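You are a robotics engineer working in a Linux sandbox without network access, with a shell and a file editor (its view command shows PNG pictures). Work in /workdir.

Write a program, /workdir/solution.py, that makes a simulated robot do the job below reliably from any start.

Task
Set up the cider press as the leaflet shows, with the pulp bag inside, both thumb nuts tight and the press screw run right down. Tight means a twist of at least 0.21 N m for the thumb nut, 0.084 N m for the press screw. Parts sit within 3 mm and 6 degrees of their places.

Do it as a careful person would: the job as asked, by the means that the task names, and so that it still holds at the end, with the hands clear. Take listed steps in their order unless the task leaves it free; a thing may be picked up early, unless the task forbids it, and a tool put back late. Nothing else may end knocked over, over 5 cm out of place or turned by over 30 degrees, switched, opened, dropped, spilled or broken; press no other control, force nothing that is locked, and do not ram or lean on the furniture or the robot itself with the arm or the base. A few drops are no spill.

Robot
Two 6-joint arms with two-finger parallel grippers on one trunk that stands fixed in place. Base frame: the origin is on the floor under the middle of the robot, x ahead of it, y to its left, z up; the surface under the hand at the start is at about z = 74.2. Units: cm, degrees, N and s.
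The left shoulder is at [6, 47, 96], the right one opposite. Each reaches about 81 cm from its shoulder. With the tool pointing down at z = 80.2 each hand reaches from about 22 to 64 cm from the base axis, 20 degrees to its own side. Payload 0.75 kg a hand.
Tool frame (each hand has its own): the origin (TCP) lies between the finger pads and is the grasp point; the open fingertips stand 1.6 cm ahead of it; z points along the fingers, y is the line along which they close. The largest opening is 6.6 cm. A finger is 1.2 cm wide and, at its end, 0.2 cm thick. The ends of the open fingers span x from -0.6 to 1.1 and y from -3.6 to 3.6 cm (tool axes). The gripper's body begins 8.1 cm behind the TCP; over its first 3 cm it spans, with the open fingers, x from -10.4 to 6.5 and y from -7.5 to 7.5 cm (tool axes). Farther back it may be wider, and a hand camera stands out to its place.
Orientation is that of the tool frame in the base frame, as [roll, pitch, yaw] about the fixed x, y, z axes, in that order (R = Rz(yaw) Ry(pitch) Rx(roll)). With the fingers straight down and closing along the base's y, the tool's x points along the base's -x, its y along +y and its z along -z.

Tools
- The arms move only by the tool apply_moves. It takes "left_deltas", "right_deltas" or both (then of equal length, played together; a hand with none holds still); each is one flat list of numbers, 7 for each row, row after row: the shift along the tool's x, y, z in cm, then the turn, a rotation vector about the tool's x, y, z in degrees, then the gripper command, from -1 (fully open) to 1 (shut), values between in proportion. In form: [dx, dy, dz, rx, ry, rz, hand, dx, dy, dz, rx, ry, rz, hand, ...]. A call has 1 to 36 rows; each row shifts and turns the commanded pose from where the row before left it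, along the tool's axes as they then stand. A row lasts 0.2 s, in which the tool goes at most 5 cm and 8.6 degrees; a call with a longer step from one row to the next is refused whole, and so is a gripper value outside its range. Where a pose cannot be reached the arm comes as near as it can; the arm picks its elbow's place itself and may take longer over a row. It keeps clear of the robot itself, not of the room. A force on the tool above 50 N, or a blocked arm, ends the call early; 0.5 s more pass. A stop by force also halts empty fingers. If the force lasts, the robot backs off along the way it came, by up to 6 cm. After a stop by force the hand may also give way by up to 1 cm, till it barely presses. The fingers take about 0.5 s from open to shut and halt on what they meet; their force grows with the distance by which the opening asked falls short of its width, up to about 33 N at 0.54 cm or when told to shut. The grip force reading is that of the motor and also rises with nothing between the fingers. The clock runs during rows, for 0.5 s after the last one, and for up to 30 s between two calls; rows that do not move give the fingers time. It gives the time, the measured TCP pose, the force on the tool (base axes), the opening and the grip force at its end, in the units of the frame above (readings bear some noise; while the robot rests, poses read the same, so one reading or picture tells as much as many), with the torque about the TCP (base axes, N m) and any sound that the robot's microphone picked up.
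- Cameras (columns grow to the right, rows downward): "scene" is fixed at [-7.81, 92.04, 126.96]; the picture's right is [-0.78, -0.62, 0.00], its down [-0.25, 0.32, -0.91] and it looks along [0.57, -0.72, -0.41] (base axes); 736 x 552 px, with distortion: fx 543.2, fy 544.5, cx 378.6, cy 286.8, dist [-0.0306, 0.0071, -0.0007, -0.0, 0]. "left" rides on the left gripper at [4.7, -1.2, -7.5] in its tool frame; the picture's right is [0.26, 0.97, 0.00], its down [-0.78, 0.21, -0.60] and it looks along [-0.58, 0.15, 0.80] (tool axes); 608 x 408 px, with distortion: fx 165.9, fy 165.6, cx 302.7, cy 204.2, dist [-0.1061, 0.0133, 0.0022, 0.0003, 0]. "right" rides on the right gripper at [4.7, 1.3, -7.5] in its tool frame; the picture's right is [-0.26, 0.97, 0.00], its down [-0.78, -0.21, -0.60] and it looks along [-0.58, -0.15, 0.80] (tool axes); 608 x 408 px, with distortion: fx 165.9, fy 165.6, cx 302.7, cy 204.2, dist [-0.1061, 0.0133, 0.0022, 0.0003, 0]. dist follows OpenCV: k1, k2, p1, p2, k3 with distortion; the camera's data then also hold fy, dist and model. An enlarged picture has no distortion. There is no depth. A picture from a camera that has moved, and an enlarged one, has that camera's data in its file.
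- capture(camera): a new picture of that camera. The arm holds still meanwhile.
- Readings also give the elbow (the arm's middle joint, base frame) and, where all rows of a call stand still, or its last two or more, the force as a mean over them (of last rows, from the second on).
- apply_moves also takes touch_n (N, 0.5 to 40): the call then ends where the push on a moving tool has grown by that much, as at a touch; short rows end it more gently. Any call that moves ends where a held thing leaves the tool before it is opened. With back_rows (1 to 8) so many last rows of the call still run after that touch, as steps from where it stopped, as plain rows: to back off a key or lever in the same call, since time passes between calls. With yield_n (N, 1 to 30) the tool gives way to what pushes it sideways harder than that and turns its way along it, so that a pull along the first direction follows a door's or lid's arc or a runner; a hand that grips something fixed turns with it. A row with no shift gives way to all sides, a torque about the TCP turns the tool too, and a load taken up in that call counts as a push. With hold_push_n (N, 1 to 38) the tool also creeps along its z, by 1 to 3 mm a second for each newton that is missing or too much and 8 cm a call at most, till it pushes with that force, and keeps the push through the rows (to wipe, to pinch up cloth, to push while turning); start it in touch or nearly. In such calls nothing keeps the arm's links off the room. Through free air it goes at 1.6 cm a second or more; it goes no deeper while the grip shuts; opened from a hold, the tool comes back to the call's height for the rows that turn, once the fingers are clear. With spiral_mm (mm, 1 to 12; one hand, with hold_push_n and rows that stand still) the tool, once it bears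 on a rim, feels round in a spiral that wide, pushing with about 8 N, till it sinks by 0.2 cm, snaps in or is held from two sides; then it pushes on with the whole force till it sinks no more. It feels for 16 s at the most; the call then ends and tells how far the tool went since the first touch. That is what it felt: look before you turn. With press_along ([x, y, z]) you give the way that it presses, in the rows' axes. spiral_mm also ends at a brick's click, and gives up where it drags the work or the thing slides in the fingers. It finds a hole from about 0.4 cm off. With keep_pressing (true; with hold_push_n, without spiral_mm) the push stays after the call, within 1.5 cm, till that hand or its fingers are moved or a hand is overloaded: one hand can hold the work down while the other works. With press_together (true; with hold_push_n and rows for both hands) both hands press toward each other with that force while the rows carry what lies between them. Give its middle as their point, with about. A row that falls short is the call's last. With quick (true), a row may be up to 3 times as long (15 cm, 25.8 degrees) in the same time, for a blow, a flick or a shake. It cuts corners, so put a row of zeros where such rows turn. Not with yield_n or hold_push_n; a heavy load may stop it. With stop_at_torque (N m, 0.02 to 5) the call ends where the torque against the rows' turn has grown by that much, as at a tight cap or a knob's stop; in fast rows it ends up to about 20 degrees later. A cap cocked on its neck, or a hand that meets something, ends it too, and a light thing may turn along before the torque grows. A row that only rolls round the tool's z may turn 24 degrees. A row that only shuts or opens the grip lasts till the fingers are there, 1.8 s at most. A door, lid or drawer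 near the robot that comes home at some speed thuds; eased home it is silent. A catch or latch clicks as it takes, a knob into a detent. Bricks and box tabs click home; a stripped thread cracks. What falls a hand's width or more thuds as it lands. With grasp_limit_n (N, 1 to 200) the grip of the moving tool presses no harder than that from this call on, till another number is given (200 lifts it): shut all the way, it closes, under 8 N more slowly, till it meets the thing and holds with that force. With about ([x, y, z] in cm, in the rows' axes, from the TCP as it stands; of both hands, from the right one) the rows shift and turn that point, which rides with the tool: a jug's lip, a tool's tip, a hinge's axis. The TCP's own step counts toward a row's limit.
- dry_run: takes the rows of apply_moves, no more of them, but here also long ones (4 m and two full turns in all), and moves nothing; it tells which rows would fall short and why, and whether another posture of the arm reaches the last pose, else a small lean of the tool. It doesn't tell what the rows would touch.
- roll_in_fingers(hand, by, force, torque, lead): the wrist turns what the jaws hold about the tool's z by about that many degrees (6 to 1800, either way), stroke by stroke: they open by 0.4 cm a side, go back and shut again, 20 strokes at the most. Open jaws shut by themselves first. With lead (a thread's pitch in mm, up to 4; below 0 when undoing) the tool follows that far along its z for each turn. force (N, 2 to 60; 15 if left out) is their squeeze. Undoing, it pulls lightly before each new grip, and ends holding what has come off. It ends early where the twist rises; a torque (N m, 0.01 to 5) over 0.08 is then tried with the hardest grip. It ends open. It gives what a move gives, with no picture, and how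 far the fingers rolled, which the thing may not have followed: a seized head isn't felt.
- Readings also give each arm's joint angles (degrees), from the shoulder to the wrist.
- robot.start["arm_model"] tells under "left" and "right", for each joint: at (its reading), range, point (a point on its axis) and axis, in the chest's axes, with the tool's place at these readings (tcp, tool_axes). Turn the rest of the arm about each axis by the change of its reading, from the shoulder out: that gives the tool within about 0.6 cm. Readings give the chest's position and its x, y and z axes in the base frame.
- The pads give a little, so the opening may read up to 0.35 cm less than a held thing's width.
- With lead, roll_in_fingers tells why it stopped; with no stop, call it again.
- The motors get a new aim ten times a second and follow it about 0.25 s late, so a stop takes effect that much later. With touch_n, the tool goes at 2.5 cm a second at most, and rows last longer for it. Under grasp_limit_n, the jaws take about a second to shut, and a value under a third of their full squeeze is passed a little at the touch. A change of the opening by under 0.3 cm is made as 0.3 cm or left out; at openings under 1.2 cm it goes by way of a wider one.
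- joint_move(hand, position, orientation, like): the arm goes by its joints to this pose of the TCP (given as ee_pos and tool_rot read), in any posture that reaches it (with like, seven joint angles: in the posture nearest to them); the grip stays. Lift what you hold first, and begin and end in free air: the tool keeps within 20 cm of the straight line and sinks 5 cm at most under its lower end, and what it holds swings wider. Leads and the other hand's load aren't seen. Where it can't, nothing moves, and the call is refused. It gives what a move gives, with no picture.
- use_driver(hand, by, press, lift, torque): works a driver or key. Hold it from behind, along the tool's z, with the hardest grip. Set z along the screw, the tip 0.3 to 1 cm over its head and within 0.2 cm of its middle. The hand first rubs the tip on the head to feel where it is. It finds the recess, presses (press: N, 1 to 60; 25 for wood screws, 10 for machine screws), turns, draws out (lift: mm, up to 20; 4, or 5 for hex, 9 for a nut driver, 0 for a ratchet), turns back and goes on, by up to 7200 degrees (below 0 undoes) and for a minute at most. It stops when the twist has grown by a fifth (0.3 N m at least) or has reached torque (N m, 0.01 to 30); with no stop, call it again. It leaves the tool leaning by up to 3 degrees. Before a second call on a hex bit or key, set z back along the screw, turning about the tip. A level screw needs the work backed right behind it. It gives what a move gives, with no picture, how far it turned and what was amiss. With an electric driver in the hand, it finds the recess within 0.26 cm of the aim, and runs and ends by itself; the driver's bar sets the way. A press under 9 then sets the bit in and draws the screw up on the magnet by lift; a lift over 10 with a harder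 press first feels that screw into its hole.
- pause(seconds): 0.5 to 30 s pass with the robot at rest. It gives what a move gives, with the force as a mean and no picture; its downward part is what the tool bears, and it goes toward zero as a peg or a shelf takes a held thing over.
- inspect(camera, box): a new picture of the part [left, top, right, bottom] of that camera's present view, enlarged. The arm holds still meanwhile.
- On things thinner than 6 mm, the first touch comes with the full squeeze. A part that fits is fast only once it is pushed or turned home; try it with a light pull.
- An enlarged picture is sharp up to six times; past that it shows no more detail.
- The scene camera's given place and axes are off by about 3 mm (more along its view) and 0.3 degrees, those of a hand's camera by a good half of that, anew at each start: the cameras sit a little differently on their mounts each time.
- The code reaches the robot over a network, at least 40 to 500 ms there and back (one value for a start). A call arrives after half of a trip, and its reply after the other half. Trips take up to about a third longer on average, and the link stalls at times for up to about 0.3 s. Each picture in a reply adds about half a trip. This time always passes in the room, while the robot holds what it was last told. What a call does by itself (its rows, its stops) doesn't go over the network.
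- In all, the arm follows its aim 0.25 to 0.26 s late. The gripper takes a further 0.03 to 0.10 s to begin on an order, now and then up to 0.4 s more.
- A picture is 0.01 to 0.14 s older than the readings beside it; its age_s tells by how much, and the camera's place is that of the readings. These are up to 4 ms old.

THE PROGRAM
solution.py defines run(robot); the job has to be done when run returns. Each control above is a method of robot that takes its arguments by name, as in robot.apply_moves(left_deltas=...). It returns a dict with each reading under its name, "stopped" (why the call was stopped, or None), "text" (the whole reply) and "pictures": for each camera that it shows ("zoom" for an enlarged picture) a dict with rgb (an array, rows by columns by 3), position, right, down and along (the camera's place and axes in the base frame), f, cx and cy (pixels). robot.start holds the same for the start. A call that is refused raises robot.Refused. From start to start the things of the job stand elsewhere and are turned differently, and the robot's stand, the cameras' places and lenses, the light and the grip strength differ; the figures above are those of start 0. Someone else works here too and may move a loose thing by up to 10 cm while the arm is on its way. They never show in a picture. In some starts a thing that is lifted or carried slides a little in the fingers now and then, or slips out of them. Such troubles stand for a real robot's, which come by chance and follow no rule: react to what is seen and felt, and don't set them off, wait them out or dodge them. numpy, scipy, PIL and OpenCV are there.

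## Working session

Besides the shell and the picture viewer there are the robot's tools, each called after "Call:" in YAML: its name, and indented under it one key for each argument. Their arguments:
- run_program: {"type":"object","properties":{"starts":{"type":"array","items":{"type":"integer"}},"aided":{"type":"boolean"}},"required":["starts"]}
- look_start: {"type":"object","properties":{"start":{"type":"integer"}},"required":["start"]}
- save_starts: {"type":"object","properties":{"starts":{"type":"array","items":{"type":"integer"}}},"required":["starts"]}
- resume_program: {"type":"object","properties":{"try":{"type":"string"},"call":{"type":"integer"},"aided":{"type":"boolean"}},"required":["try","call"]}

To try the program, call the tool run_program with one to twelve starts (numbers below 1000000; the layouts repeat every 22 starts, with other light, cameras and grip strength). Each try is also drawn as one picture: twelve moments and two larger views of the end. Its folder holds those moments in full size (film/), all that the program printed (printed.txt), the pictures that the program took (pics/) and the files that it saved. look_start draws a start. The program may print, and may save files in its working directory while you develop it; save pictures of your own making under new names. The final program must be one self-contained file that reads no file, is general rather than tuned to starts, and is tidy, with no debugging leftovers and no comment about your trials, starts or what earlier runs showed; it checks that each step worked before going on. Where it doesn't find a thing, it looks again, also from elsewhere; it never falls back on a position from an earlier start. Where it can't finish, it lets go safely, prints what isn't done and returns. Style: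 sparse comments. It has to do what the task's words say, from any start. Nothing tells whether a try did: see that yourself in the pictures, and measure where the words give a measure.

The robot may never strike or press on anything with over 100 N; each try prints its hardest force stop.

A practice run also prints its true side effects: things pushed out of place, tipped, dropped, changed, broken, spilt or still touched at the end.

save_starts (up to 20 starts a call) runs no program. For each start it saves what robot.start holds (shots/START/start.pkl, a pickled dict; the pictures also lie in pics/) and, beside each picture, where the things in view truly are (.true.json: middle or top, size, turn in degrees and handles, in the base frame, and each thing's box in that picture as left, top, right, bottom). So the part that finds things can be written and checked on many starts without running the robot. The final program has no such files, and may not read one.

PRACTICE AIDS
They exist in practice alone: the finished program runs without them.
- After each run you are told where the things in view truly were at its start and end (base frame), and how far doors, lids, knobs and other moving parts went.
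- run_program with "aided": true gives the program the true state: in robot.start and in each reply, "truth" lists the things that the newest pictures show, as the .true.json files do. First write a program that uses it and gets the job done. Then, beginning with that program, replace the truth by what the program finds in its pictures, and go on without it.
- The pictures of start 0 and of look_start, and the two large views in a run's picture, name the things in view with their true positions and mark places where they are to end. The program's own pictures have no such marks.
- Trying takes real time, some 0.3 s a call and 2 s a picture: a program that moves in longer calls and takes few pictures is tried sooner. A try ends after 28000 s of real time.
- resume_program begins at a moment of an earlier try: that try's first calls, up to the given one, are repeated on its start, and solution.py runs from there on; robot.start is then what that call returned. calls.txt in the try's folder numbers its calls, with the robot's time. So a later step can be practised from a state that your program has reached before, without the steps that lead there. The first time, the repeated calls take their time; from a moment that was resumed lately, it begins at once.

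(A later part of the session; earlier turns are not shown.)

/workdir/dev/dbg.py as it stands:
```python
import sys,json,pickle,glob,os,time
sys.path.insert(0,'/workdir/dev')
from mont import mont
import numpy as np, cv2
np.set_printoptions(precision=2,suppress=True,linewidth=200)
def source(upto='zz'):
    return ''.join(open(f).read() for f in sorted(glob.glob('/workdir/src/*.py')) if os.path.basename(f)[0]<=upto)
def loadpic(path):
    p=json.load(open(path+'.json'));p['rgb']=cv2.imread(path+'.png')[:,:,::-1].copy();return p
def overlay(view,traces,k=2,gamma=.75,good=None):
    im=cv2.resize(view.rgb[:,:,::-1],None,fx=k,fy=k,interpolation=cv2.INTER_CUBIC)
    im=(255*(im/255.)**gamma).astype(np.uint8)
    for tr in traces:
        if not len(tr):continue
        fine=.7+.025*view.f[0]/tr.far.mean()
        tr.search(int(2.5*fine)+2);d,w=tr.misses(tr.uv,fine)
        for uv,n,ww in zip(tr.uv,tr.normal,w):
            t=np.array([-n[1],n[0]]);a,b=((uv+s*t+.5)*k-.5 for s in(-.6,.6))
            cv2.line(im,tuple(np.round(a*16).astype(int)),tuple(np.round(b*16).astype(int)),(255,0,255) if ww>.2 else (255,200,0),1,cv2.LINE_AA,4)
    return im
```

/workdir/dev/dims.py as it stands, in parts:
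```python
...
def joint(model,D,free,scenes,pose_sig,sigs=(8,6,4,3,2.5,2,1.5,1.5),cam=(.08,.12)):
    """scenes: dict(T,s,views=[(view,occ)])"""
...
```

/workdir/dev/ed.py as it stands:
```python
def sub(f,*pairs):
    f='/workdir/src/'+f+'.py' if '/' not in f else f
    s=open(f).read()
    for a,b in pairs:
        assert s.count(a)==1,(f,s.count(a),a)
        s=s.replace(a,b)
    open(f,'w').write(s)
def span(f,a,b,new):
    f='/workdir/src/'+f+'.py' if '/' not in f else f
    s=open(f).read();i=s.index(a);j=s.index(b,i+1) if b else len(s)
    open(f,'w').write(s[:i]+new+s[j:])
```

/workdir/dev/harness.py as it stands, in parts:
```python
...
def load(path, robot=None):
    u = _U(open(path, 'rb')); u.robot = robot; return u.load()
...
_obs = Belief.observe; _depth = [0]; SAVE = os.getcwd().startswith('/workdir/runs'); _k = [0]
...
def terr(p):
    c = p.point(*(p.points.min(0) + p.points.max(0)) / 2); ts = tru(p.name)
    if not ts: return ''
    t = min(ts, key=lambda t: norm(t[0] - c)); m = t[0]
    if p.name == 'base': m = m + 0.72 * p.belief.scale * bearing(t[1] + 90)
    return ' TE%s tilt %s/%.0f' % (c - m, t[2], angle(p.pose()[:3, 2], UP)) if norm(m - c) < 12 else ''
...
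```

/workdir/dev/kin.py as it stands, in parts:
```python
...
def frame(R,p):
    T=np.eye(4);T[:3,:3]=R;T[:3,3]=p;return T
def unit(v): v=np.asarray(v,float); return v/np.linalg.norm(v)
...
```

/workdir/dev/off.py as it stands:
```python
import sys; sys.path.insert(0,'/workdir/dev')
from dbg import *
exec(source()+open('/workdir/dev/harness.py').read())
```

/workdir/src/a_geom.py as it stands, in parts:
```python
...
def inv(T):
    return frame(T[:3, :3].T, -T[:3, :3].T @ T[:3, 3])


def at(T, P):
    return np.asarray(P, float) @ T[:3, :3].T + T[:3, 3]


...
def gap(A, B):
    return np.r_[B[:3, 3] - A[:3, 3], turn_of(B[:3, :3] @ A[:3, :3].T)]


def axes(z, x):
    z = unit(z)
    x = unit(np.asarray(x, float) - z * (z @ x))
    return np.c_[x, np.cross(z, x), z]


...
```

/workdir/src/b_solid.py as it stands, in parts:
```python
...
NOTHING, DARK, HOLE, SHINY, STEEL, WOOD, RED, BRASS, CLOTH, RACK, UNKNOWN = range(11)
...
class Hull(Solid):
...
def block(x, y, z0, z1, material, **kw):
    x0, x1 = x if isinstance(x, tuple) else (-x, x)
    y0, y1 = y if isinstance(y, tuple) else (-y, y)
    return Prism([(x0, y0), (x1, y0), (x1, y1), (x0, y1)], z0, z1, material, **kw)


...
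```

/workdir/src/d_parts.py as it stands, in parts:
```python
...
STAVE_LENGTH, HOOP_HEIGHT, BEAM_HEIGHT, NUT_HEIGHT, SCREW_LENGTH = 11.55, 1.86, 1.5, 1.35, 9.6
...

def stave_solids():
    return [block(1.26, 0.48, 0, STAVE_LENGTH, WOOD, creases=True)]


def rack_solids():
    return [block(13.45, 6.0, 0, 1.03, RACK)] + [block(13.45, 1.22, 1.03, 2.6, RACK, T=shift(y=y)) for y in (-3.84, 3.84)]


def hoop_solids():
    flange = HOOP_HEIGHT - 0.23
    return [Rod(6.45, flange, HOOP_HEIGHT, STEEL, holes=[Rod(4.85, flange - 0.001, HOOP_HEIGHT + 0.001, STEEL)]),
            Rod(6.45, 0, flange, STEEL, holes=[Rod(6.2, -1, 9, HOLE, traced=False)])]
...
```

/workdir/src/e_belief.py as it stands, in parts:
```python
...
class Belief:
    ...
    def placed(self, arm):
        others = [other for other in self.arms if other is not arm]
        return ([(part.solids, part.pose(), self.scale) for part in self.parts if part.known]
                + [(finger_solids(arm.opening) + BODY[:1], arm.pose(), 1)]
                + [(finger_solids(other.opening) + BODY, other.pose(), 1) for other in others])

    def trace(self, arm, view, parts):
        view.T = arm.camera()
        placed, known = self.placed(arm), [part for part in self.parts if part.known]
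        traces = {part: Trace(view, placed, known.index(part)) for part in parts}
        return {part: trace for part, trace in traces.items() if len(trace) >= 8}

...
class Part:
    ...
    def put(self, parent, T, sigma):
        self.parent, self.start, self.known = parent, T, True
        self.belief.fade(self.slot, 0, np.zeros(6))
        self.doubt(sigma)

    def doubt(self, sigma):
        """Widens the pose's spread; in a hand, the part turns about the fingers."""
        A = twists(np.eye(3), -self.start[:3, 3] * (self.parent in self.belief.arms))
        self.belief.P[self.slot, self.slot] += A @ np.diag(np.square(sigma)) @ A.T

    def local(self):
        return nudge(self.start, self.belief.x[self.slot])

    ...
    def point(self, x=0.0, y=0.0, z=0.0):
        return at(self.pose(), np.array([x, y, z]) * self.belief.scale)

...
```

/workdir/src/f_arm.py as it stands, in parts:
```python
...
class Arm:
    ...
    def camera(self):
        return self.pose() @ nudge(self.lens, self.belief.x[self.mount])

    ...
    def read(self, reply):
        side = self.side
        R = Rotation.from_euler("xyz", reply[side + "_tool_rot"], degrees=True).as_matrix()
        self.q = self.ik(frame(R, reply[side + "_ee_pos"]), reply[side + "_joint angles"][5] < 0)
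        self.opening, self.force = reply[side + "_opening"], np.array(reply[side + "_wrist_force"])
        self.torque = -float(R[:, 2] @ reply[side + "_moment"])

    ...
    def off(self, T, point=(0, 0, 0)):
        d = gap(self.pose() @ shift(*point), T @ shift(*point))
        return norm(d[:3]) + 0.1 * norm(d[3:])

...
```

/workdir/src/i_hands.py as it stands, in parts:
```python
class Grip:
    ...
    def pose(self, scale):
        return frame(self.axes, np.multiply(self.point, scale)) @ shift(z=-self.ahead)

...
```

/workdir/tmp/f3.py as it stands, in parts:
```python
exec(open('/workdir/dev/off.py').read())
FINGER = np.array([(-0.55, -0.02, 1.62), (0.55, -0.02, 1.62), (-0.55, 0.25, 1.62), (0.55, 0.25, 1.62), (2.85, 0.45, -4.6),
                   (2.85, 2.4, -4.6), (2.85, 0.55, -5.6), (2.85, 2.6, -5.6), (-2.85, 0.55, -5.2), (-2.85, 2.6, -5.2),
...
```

View /workdir/tmp/a.png

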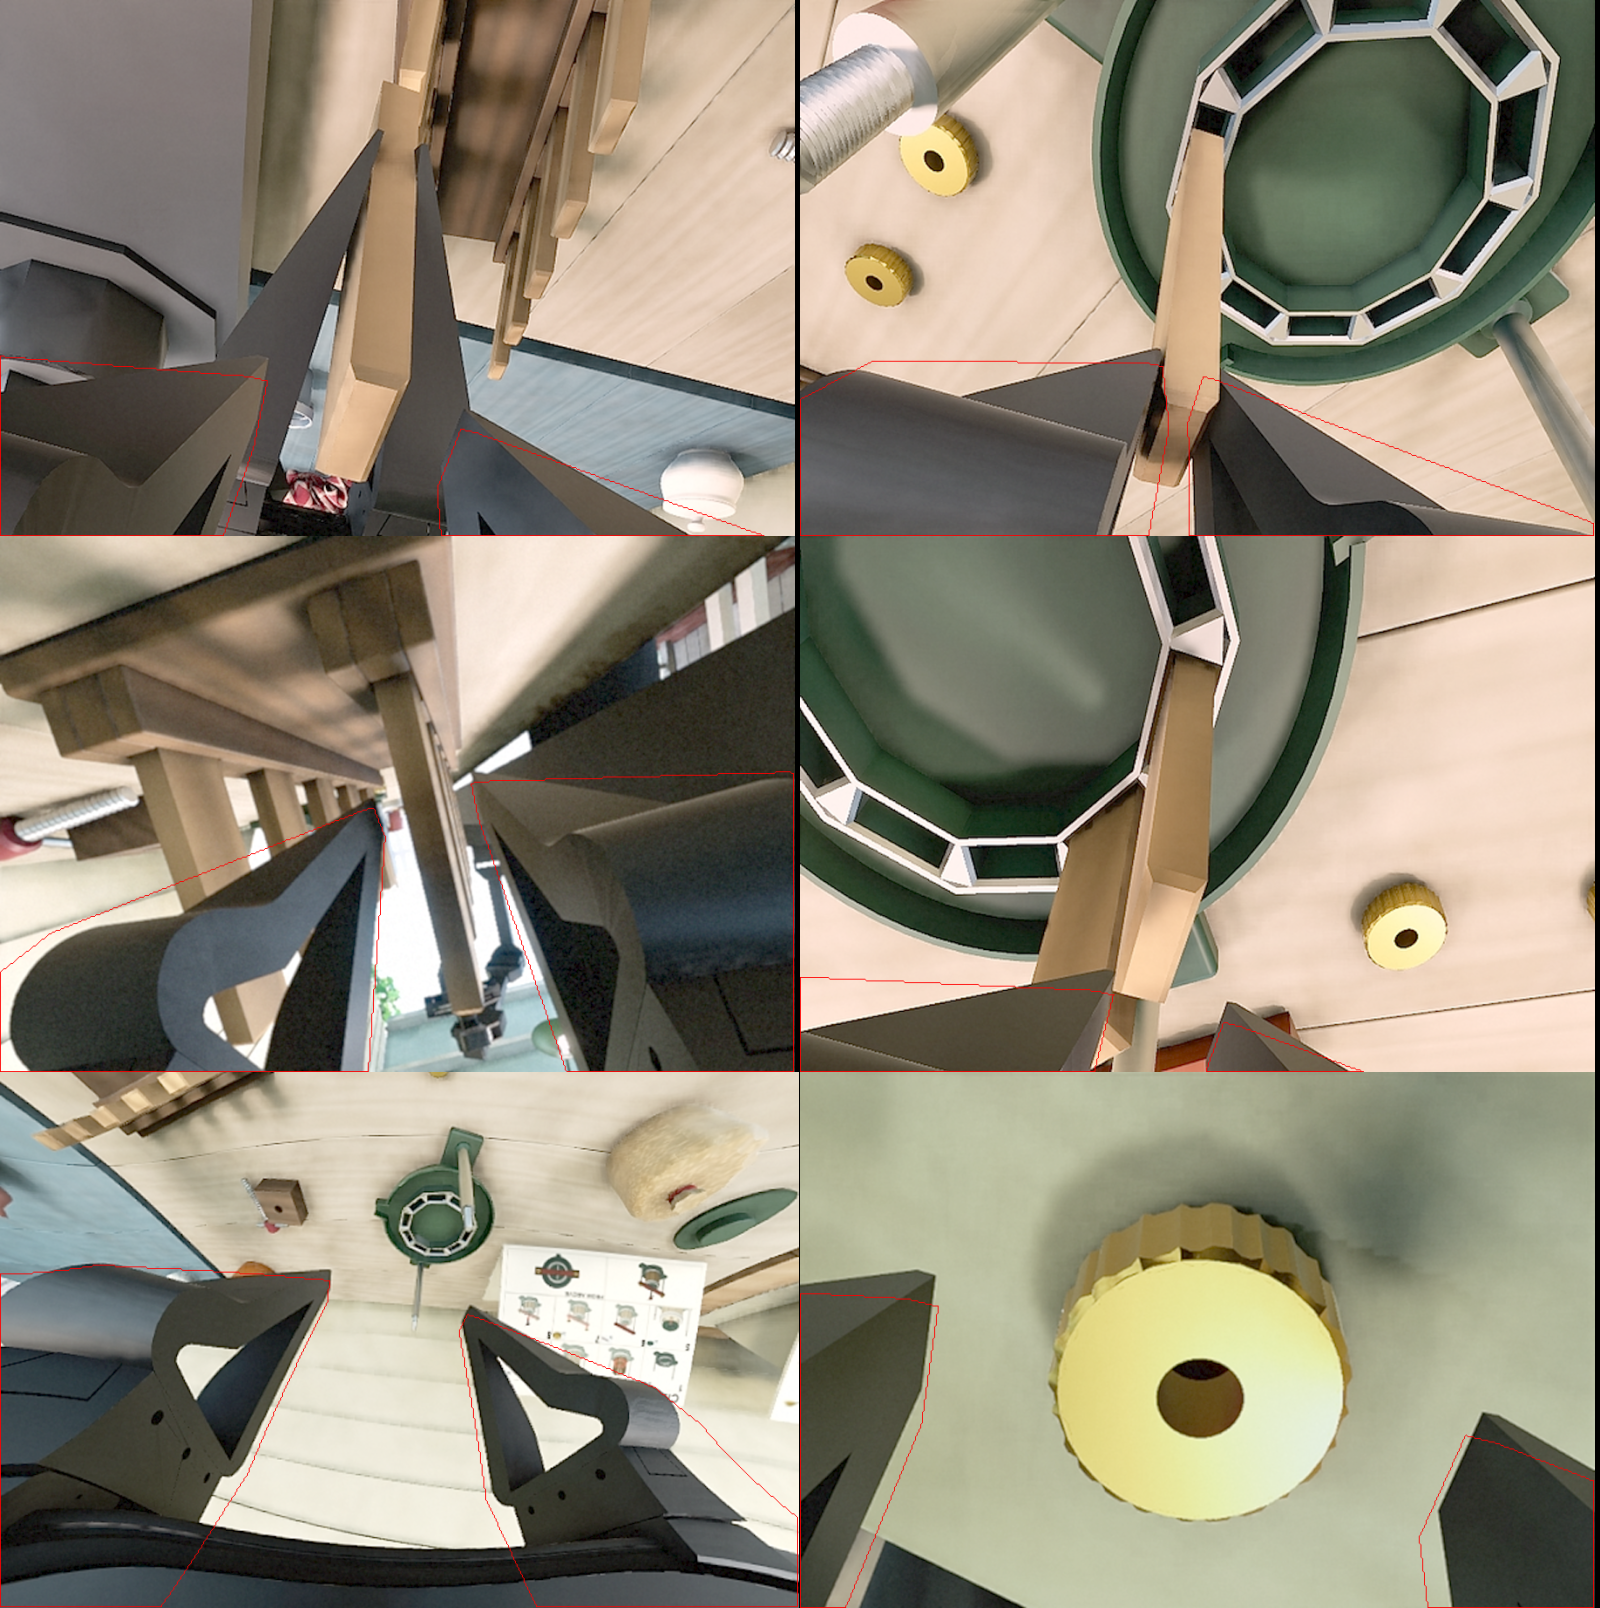

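```bash
cd /workdir && export OMP_NUM_THREADS=1 OPENBLAS_NUM_THREADS=1 && cat dev/dims.py | head -50; python3 - <<'EOF'
import sys;sys.path.insert(0,'/workdir/dev')
from ed import *
span('d_parts','FINGER = np.array','BODY = ','''FINGER = np.array([(x, y, z) for xs, ys, z in (((-0.45, 0.9), (0.04, 0.3), 1.65), ((-2.6, 2.9), (0.6, 2.4), -4.6),
                                               ((-2.8, 2.9), (0.7, 2.6), -5.6), ((-2, 2.1), (0.8, 2.8), -8))
                   for x in xs for y in ys])
''')
span('d_parts','def stave_solids','def rack_solids','''def stave_solids():
    shaft, core = block(1.26, 0.48, CH, STAVE_LENGTH - CH, WOOD), block(1.26 - CX, 0.48 - CY, 0, STAVE_LENGTH, WOOD)
    stave = Hull(np.r_[shaft.points, core.points], WOOD, creases=True)
    stave.lines = shaft.lines + core.lines[:8]
    return [stave]


CH, CX, CY = 0.24, 0.14, 0.14


''')
EOF
cat > tmp/f2.py <<'EOF'
exec(open('/workdir/dev/off.py').read())
ims=[]
for f in sys.argv[1:]:
    s,arm,view,parts,a,k=load(f);parts[0].solids=stave_solids();parts[0].doubt([.2,.05,.5,1,1,1]);T=parts[0].pose()
    for x in s.arms:x.opening+=.14*(x.grip>.99)
    print(_obs(s,arm,view,parts,*a,**k).values(),gap(T,parts[0].pose()))
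    tr=s.trace(arm,view,parts[:1]);K=3
    im=overlay(view,tr.values(),K);uv=tr[parts[0]].uv*K;c=int(uv[:,0].mean())
    ims.append(im[:,max(c-200,0):c+200])
cv2.imwrite('/workdir/tmp/a.png',np.hstack(ims))
EOF
python3 tmp/f2.py runs/017_start2/ob/013[25]*.pkl runs/017_start2/ob/0143*.pkl runs/015_start2/ob/0266*.pkl
```

```text
exec(open('/workdir/dev/off.py').read())
from scipy.spatial import cKDTree
def allpts(solids,local_eye,f,spacing,counts=None):
    out=[];cs=[];k=0
    for solid in [s for top in solids for s in (top,*top.holes) if s.traced]:
        for line in solid.outline(at(solid.back,local_eye)):
            line=at(solid.T,line);run=np.r_[0,np.cumsum(np.linalg.norm(np.diff(line,axis=0),axis=1))]
            depth=max(np.linalg.norm(line-local_eye,axis=1).mean(),4)
            n=int(np.clip(run[-1]*f/depth/spacing,1,40 if len(line)==2 else 120)) if counts is None else counts[k]
            k+=1;cs.append(n);s=(np.arange(n)+.5)/n*run[-1]
            out.append(np.stack([np.interp(s,run,line[:,j]) for j in range(3)],1))
    return np.concatenate(out),cs
def joint(model,D,free,scenes,pose_sig,sigs=(8,6,4,3,2.5,2,1.5,1.5),cam=(.08,.12)):
    """scenes: dict(T,s,views=[(view,occ)])"""
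    D=dict(D);nv=sum(len(e['views']) for e in scenes);N=len(free)+6*len(scenes)+6*nv;x=np.zeros(N)
    pri=np.r_[[1.]*len(free),np.tile(pose_sig,len(scenes)),np.tile([cam[0]]*3+[cam[1]]*3,nv)]
    for sig in sigs:
        S=model(D);Sp=[model({**D,k:D[k]+.01}) for k in free];H=np.diag(1/pri**2);b=-x/pri**2;iv=len(free)+6*len(scenes);good=[]
        for i,e in enumerate(scenes):
            T,s=e['T'],e['s']
            for v,occ in e['views']:
                tr=Trace(v,[(S,T,s)]+occ,0);iv+=6
                if len(tr)<10:continue
                sg=sig*max(v.f[0]/tr.far.mean()/22,.6);tr.search(int(3*sg)+1)
                le=at(inv(T),v.T[:3,3])/s;A,cs=allpts(S,le,v.f[0],4.0);idx=cKDTree(A).query(tr.p)[1]
                P=at(T,tr.p*s);uv,Jp=v.slopes(P);d,w=tr.misses(uv,sg);g=np.einsum('ni,nij->nj',tr.normal,Jp)
                J=np.zeros((len(P),N));J[:,iv-6:iv]=-np.c_[g,np.cross(P-v.T[:3,3],g)*RAD]
                J[:,len(free)+6*i:len(free)+6*i+6]=np.c_[g,np.cross(P-T[:3,3],g)*RAD]
                for k,Q in enumerate(Sp):J[:,k]=(((allpts(Q,le,v.f[0],4.,cs)[0]-A)[idx]*s/.01)@T[:3,:3].T*g).sum(1)
                good.append((w>.2).mean());w=w/4;H+=J.T@(J*w[:,None]);b+=J.T@(w*d)
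        dx=np.linalg.solve(H,b);x+=dx;iv=len(free)+6*len(scenes)
        for k,u in zip(free,dx):D[k]+=u
        for i,e in enumerate(scenes):
            e['T']=nudge(e['T'],dx[len(free)+6*i:len(free)+6*i+6])
            for v,occ in e['views']:v.T=nudge(v.T,dx[iv:iv+6]);iv+=6
    print('good',np.round(good,2),{k:round(float(D[k]),3) for k in free});return D
def scenes_of(name,runs,also=()):
    out=[]
    for r in runs:
        J,data=load(f'runs/{r}/views.pkl');part=getattr(J,name);part.known=False;views=[]
        for nm,side,pic,q in data:
            if nm==name or nm in also:
                a=getattr(J,side);q0=a.q;a.q=q;J.belief.fade(a.flex,0,a.FLEX);v=View(pic);v.T=a.camera();views.append((v,J.belief.placed(a)[:-1]));a.q=q0
        part.known=True;out.append(dict(T=part.pose(),s=J.scale,views=views,J=J))
    return out
def show(model,D,scenes,cols=4,w=460):
    mont([dbg.overlay(v,[Trace(v,[(model(D),e['T'],e['s'])]+occ,0)],1.5) for e in scenes for v,occ in e['views']],'tmp/a.png',cols,w)
dict_values([0.7684729064039408]) [0.11 0.6  0.41 2.38 0.45 2.42]
dict_values([0.8978494623655914]) [-0.01  0.05 -0.03  2.02  0.05 -0.19]
dict_values([0.8454935622317596, 0.9690880989180835]) [-0.17  0.04  0.05  0.47  0.62  0.36]
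dict_values([0.935064935064935, 0.8362831858407079]) [-0.08  0.23 -0.01  1.   -0.42  0.04]
```

View /workdir/tmp/a.png

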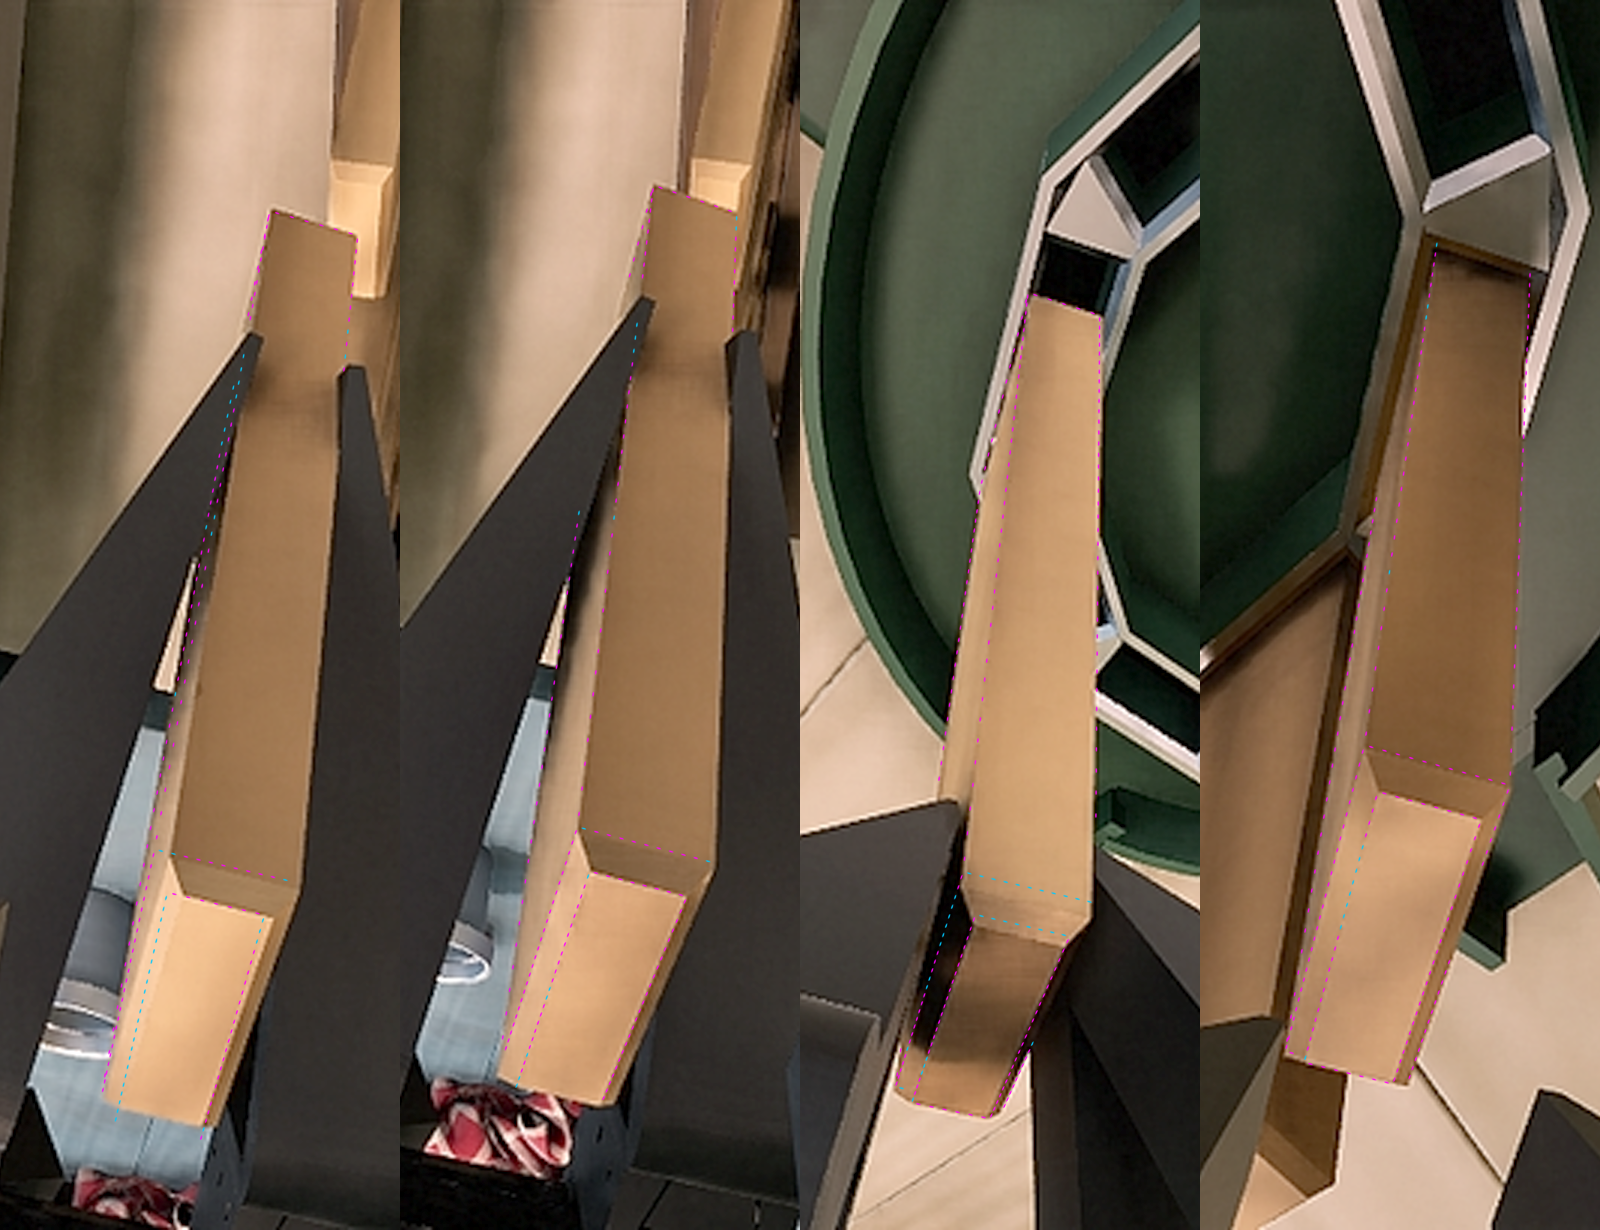

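```bash
cd /workdir && export OMP_NUM_THREADS=1 OPENBLAS_NUM_THREADS=1 && python3 - <<'EOF'
import json,glob,numpy as np
rows=[]
for d in sorted(glob.glob('shots/*')):
    S={}
    for f in glob.glob(d+'/pics/*.true.json'):
        for t in json.load(open(f))['things']:S[t['name']]=t['size']
    rows.append(S)
for S in sorted(rows,key=lambda S:S['press base'][0]):print(*[S.get(n) for n in ('press base','oak stave','top hoop','pulp bag','pressing plate','crossbeam','thumb nut','press screw')])
EOF
cat > tmp/f4.py <<'EOF'
exec(open('/workdir/dev/dims.py').read())
def model(D):
    shaft, core = block(D['w'], D['t'], D['ch'], STAVE_LENGTH - D['ch'], WOOD), block(D['w']-D['cx'], D['t']-D['cy'], 0, STAVE_LENGTH, WOOD)
    stave = Hull(np.r_[shaft.points, core.points], WOOD, creases=True);stave.lines = shaft.lines + core.lines[:8];return [stave]
for run in ('015_start2','017_start2','015_start11'):
  for kind in ('hand','base','other'):
    sc=[]
    for f in sorted(glob.glob(f'runs/{run}/ob/*.pkl')):
        if int(f.split('/')[-1][:4])<118:continue
        s,arm,view,parts,a,k=load(f);p=parts[0]
        if p.name!='stave' or arm.side!='left':continue
        if kind!=('hand' if p.parent is arm else 'base' if isinstance(p.parent,Part) else 'other'):continue
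        for x in s.arms:x.opening+=.14*(x.grip>.99)
        p.solids=stave_solids();_obs(s,arm,view,parts,*a,**k);view.T=arm.camera();p.known=False;view.maps={}
        sc.append(dict(T=p.pose(),s=s.scale,views=[(view,s.placed(arm))]))
        if len(sc)>=12:break
    if sc:print(run,kind);joint(model,dict(w=1.26,t=.48,ch=.24,cx=.14,cy=.14),['w','t','ch','cx','cy'],sc,[.3,.3,.5,2,2,2],sigs=(4,3,2.5,2,1.5,1.2,1,1))
EOF
python3 tmp/f4.py
```

```text
[25.0, 19.3, 18.0] [2.4, 0.9, 11.1] [12.4, 12.4, 1.8] [8.3, 8.3, 11.4] [8.8, 8.8, 2.6] [25.0, 2.8, 1.8] [2.8, 2.8, 1.3] None
[25.2, 19.4, 18.1] [2.4, 0.9, 11.2] [12.5, 12.5, 1.8] [8.3, 8.3, 11.5] [8.9, 8.9, 2.6] [25.2, 2.8, 1.8] [2.8, 2.8, 1.3] None
[25.2, 19.4, 18.1] [2.4, 0.9, 11.2] [12.5, 12.5, 1.8] [8.3, 8.3, 11.5] [8.9, 8.9, 2.6] [25.2, 2.8, 1.8] [2.8, 2.8, 1.3] None
[25.4, 19.6, 18.3] [2.4, 0.9, 11.3] [12.6, 12.6, 1.8] [8.4, 8.4, 11.6] [8.9, 8.9, 2.6] [25.4, 2.8, 1.8] [2.8, 2.8, 1.3] None
[25.5, 19.6, 18.3] [2.5, 0.9, 11.3] [12.7, 12.7, 1.8] [8.4, 8.4, 11.6] [9.0, 9.0, 2.6] [25.5, 2.8, 1.8] [2.8, 2.8, 1.3] None
[25.8, 19.9, 18.5] [2.5, 1.0, 11.5] [12.8, 12.8, 1.8] [8.5, 8.5, 11.7] [9.1, 9.1, 2.7] [25.8, 2.9, 1.8] [2.9, 2.9, 1.3] None
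[26.2, 20.2, 18.8] [2.5, 1.0, 11.6] [13.0, 13.0, 1.8] [8.6, 8.6, 11.9] [9.2, 9.2, 2.7] [26.2, 2.9, 1.8] [2.9, 2.9, 1.4] None
[26.6, 20.5, 19.1] [2.6, 1.0, 11.8] [13.2, 13.2, 1.9] [8.8, 8.8, 12.1] [9.4, 9.4, 2.8] [26.6, 3.0, 1.9] [3.0, 3.0, 1.4] None
[26.9, 20.7, 19.3] [2.6, 1.0, 12.0] [13.3, 13.3, 1.9] [8.9, 8.9, 12.3] [9.5, 9.5, 2.8] [26.9, 3.0, 1.9] [3.0, 3.0, 1.4] None
[27.6, 21.2, 19.8] [2.7, 1.0, 12.2] [13.7, 13.7, 1.9] [9.1, 9.1, 12.6] [9.7, 9.7, 2.9] [27.6, 3.1, 1.9] [3.1, 3.1, 1.4] None
[27.6, 21.3, 19.8] [2.7, 1.0, 12.3] [13.7, 13.7, 1.9] [9.1, 9.1, 12.6] [9.7, 9.7, 2.9] [27.6, 3.1, 1.9] [3.1, 3.1, 1.4] None
[27.6, 21.3, 19.9] [2.7, 1.0, 12.3] [13.7, 13.7, 1.9] [9.1, 9.1, 12.6] [9.7, 9.7, 2.9] [27.6, 3.1, 1.9] [3.1, 3.1, 1.4] None
015_start2 hand
good [0.9  0.91 0.91 0.92 0.88 0.89 0.96 0.98 0.91 0.8  0.86 0.91] {'w': 1.161, 't': 0.479, 'ch': 0.26, 'cx': 0.085, 'cy': 0.151}
015_start2 base
good [0.9  0.95 0.99 0.93 0.87 0.89 0.98 0.92 0.96 0.91] {'w': 1.055, 't': 0.518, 'ch': 0.603, 'cx': -0.072, 'cy': 0.114}
015_start2 other
good [0.89 0.85 0.92 0.88 0.88 0.81 0.91 0.91 0.91 0.92 0.94 0.88] {'w': 1.257, 't': 0.483, 'ch': 0.165, 'cx': 0.159, 'cy': -0.012}
017_start2 hand
good [0.93 0.92 0.93 0.92 0.92 0.94 0.89 0.91 0.88 0.87 0.89] {'w': 1.086, 't': 0.493, 'ch': 0.319, 'cx': 0.06, 'cy': 0.172}
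017_start2 other
good [0.82 0.89] {'w': 1.249, 't': 0.483, 'ch': 0.216, 'cx': 0.124, 'cy': 0.124}
015_start11 hand
good [0.96 0.97] {'w': 1.09, 't': 0.473, 'ch': 0.267, 'cx': 0.065, 'cy': 0.155}
015_start11 base
good [0.94] {'w': 1.149, 't': 0.488, 'ch': 0.018, 'cx': 0.003, 'cy': 0.143}
015_start11 other
good [0.95 0.88 0.93 0.86] {'w': 1.247, 't': 0.483, 'ch': 0.222, 'cx': 0.117, 'cy': 0.13}
```

```bash
cd /workdir && export OMP_NUM_THREADS=1 OPENBLAS_NUM_THREADS=1 && cat > tmp/f5.py <<'EOF'
exec(open('/workdir/dev/off.py').read())
J=load('runs/017_start2/x.pkl')
for p in (J.base,J.staves[0]):
    P=np.concatenate([at(s.T,s.points) for s in p.solids]);print(p.name,(p.points.min(0)+p.points.max(0))/2,(P.min(0)+P.max(0))/2)
for f in sorted(glob.glob('runs/017_start2/ob/*.pkl'))[4:]:
    s,arm,view,parts,a,k=load(f);p=parts[0];print(f[-12:],at(p.local(),[0,0,STAVE_LENGTH*s.scale]),p.local()[:3,3],s.scale,s.x[arm.mount][:3], inv(parts[1].pose())[:3]@p.pose()[:,3])
EOF
python3 tmp/f5.py
```

```text
base [0.   0.   9.36] [0.   0.   9.36]
stave [ 0.   -0.48  5.78] [0.   0.   5.78]
0143_005.pkl [-0.02  0.   -0.23] [ 2.93  0.   10.73] 0.9834011006231861 [-0.07 -0.05 -0.09] [5.11 1.69 6.61]
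0145_006.pkl [-0.08 -0.03 -0.36] [ 2.97 -0.11 10.59] 0.9838858342551887 [-0.06 -0.03 -0.06] [4.97 1.64 5.99]
0147_007.pkl [-0.11 -0.05 -0.42] [ 2.98 -0.1  10.51] 0.9840411383227197 [-0.06 -0.03 -0.04] [4.93 1.65 5.62]
0149_008.pkl [-0.13 -0.05 -0.47] [ 2.98 -0.09 10.46] 0.9840753330109582 [-0.06 -0.03 -0.03] [4.95 1.62 5.39]
0154_009.pkl [-0.14 -0.06 -0.5 ] [ 2.99 -0.09 10.43] 0.9841658989519155 [-0.06 -0.02 -0.02] [4.86 1.65 5.18]
0156_010.pkl [-0.15 -0.06 -0.52] [ 2.99 -0.09 10.4 ] 0.9841979357326541 [-0.06 -0.02 -0.01] [4.91 1.59 4.98]
0158_011.pkl [-0.16 -0.06 -0.53] [ 3.   -0.09 10.39] 0.9842586058163575 [-0.06 -0.03 -0.01] [4.79 1.78 4.98]
0160_012.pkl [-0.19 -0.06 -0.59] [ 3.01 -0.09 10.33] 0.9844248860526649 [-0.06 -0.03  0.01] [4.94 1.91 4.36]
0162_013.pkl [-0.2  -0.06 -0.62] [ 3.02 -0.1  10.29] 0.9845293025602345 [-0.06 -0.03  0.02] [4.87 1.91 4.01]
0164_014.pkl [-0.22 -0.06 -0.65] [ 3.02 -0.09 10.25] 0.9845691332625336 [-0.06 -0.03  0.03] [4.89 1.89 3.73]
0169_015.pkl [-0.22 -0.06 -0.67] [ 3.03 -0.09 10.23] 0.9846497209684942 [-0.06 -0.03  0.04] [5.03 1.79 3.39]
```

```bash
cd /workdir && export OMP_NUM_THREADS=1 OPENBLAS_NUM_THREADS=1 && python3 - <<'EOF'
import sys;sys.path.insert(0,'/workdir/dev')
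from ed import *
sub('/workdir/dev/harness.py',("c = p.point(*(p.points.min(0) + p.points.max(0)) / 2);","P = np.concatenate([at(s.T, s.points) for s in p.solids]); c = p.point(*(P.min(0) + P.max(0)) / 2);"))
span('d_parts','def stave_solids','def rack_solids','''def stave_solids():
    shaft, core = block(1.252, 0.482, 0.22, STAVE_LENGTH - 0.22, WOOD), block(1.13, 0.355, 0, STAVE_LENGTH, WOOD)
    stave = Hull(np.r_[shaft.points, core.points], WOOD, creases=True)
    stave.lines = shaft.lines + core.lines[:8]
    return [stave]


''')
EOF
cat > tmp/f6.py <<'EOF'
exec(open('/workdir/dev/off.py').read())
ims=[]
f=glob.glob('runs/017_start2/ob/0149*.pkl')[0]
for dz in (0,-.3,-.6,-.9):
    s,arm,view,parts,a,k=load(f);p=parts[0];p.solids=stave_solids()
    for x in s.arms:x.opening+=.14*(x.grip>.99)
    L=p.local();top=at(L,[0,0,11.33]);eye=arm.lens[:3,3];top2=top+unit(top-eye)*-dz*1.15;foot=L[:3,3]+unit(L[:3,3]-eye)*-dz
    R=axes(top2-foot,L[:3,0]);p.put(arm,frame(R,top2-R[:,2]*11.33),[.05,.05,.01,1,1,1]);T=p.pose()
    r=_obs(s,arm,view,parts,*a,**k);print(dz,r.values(),at(p.local(),[0,0,11.33]),inv(parts[1].pose())[:3]@p.pose()[:,3])
    tr=s.trace(arm,view,parts[:1]);K=5
    im=overlay(view,tr.values(),K);uv=tr[parts[0]].uv*K;c=int(uv[:,0].mean())
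    ims.append(im[900:,max(c-230,0):c+170])
cv2.imwrite('/workdir/tmp/a.png',np.hstack(ims))
EOF
python3 tmp/f6.py
```

```text
0 dict_values([0.8311688311688312, 0.9448051948051948]) [-0.08 -0.06 -0.43] [4.96 1.54 5.3 ]
-0.3 dict_values([0.8810572687224669, 0.9466882067851373]) [-0.25 -0.02 -0.15] [4.92 1.61 5.05]
-0.6 dict_values([0.8918918918918919, 0.9436392914653784]) [-0.39  0.02  0.13] [4.88 1.7  4.84]
-0.9 dict_values([0.817351598173516, 0.9394904458598726]) [-0.66  0.07  0.43] [4.87 1.7  4.69]
```

View /workdir/tmp/a.png

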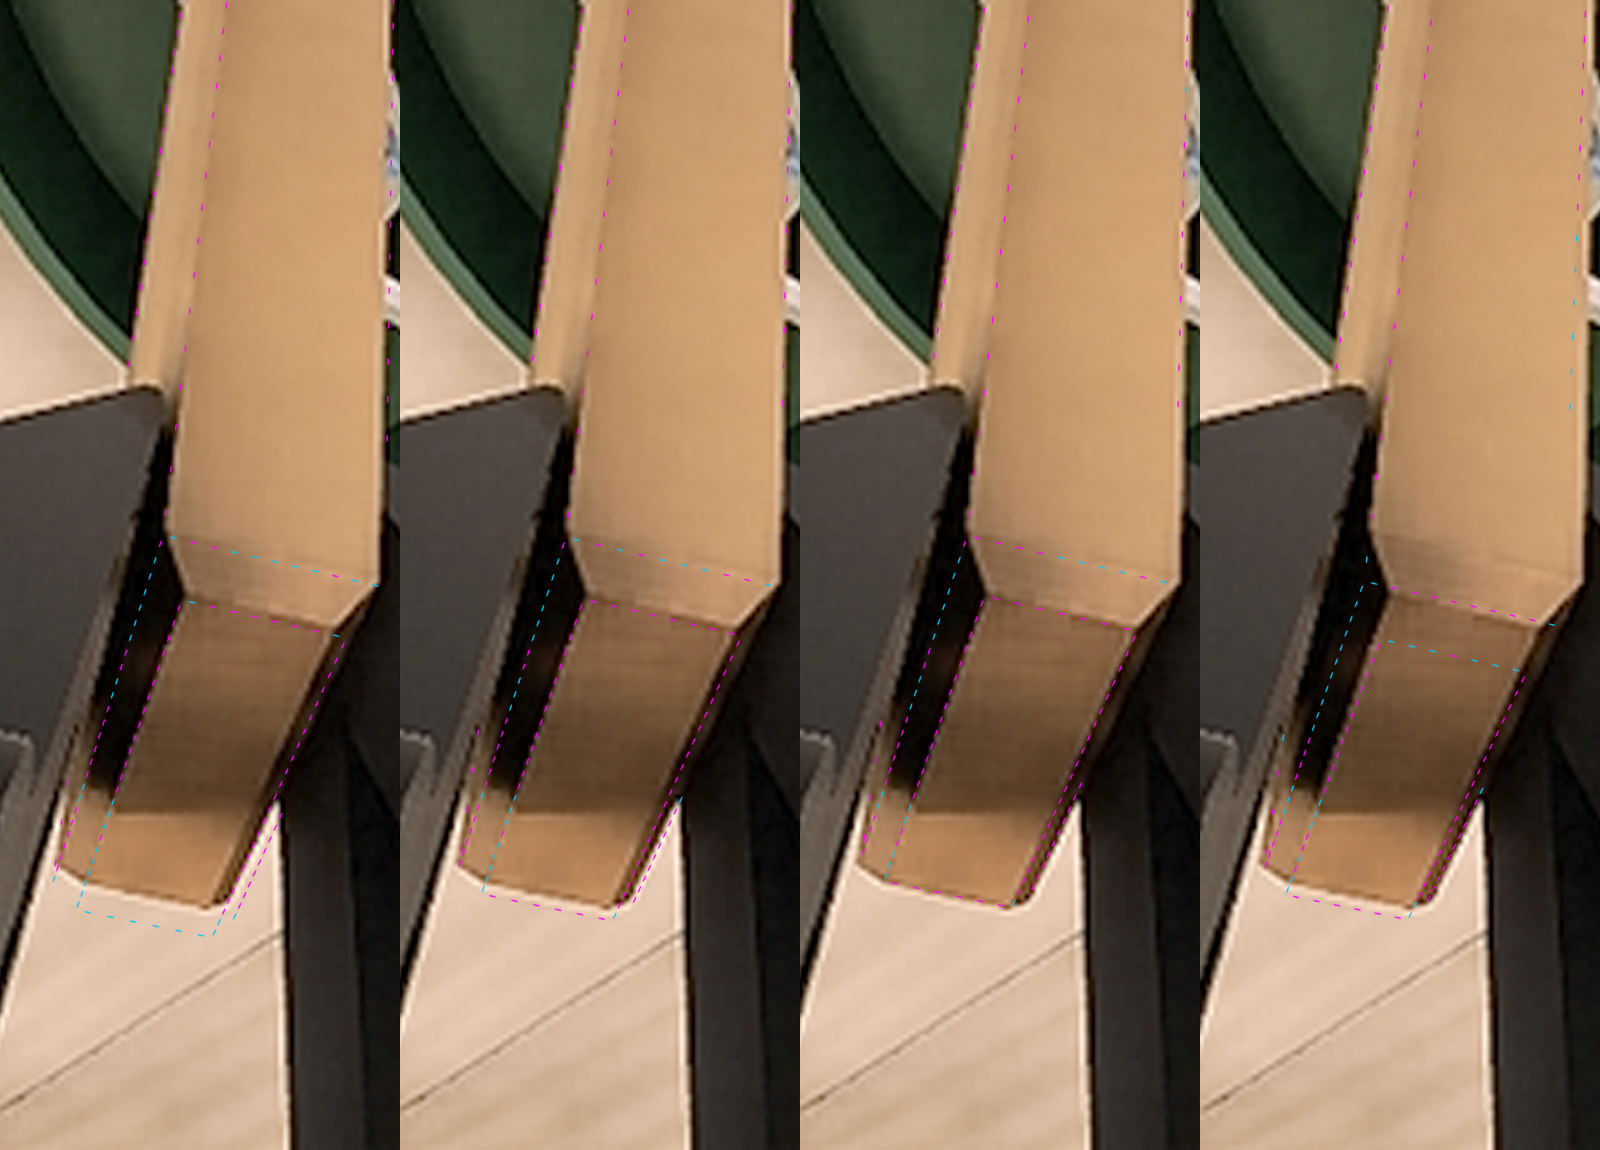

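```bash
cd /workdir && grep -E "stroke|probe|height|lower nut|seated nut| ! " runs/015_start6/log.txt | sed -E 's/([0-9]\.[0-9]{3})[0-9]+/\1/g; s/  */ /g' | cut -c1-330 | sed -n 1,45p
```

```text
#99 t189 lower nut 0 0.192 0 [-0.08 0.24 0. 0.42 0.34 -0.23] [-0.8 0.4 8. ]
#100 t190 seated nut 0.170 [-0.12 0.3 0.01 0.77 0.53 -0.36] [0.5 0. 9.1]
#123 t225 lower nut 0 0.093 0 [-0.1 0.19 0. 0.11 -0.01 0.01] [-2. 3.3 8.6]
#124 t227 seated nut 0.109 [-0.15 0.27 0. 0.46 0.18 -0.11] [-0.5 0. 13.1]
#190 t353 lower nut 0 -0.075 0.6 [ 0.08 -0.06 0. -0.13 -0.2 0.47] [-2.1 1.3 5.2]
#191 t355 seated nut -0.078 [ 0.08 -0.06 0. -0.04 -0.09 0.46] [-0.5 -1.3 10.9]
#192 t361 stroke nut 0 False 299.556 0.014 2.7 [-3.1 2.6 -0.1] [37.09 3.32 92.59]
#195 t366 height [11.09 -0.01 17.96]
#200 t378 stroke nut 1 False 300.141 0.009 2.67 [-1.4 2.2 0.8] [37.16 3.36 92.9 ]
#203 t383 height [11.09 0. 17.85]
#208 t396 stroke nut 2 False 299.752 0.028 2.67 [-0.4 2.5 1.2] [37.08 3.38 92.66]
#211 t400 height [11.1 -0. 17.75]
#216 t413 stroke nut 3 False 299.717 0.015 2.67 [-2.6 3.1 8.4] [37.24 3.31 92.7 ]
#219 t418 height [11.1 -0. 17.61]
#224 t430 stroke nut 4 False 299.584 0.033 2.67 [ 2.1 -2.7 0.2] [37.12 3.4 92.7 ]
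#227 t435 height [11.11 0.01 17.52]
#232 t448 stroke nut 5 False 299.739 0.036 2.65 [ 0.1 -0.3 1.5] [37.23 3.3 92.49]
#235 t453 height [11.07 0.03 17.33]
#240 t463 ! apply_moves stopped in row 12 (left hand): the torque grew by the amount asked; the commanded pose is now the measured one
#240 t463 stroke nut 6 True 120.636 -0.252 2.67 [ 0.1 1.5 -0.9] [37.24 3.29 92.19]
#241 t464 probe 2.204 -30.233 0.015
#242 t465 probe 4.102 -30.131 0.264
#243 t466 probe 5.655 -29.684 0.510
#267 t520 lower nut 0 -0.284 0.6 [ 0.09 -0.03 0. 0.03 -0.35 -0.2 ] [-0.4 -0.6 0.6]
#268 t521 seated nut -0.283 [ 0.09 -0.03 0. 0.03 -0.35 -0.2 ] [-1.1 -0.9 2.7]
#269 t527 stroke nut 0 False 299.725 0.000 2.67 [-1.3 -0.1 0.8] [44.88 23.34 92.59]
#272 t532 height [-11.1 -0.01 17.67]
#277 t544 stroke nut 1 False 299.681 0.033 2.67 [-2.6 0.2 3. ] [44.71 23.37 92.66]
#280 t549 height [-11.09 -0. 17.56]
#285 t562 stroke nut 2 False 299.558 0.022 2.67 [-0.4 0.8 3.3] [44.74 23.35 92.36]
#288 t567 height [-11.1 -0.01 17.43]
#293 t579 stroke nut 3 False 299.476 0.041 2.67 [-1. 0.3 3.9] [44.72 23.39 92.34]
#296 t584 height [-11.08 -0.01 17.33]
#301 t597 stroke nut 4 False 299.533 0.029 2.62 [-1.8 0.4 2.2] [44.75 23.4 92.21]
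#304 t601 height [-11.1 -0.01 17.21]
#309 t614 stroke nut 5 False 299.845 0.038 2.62 [-3.3 1.3 4.8] [44.7 23.38 92.07]
#312 t619 height [-11.11 0. 17.12]
```

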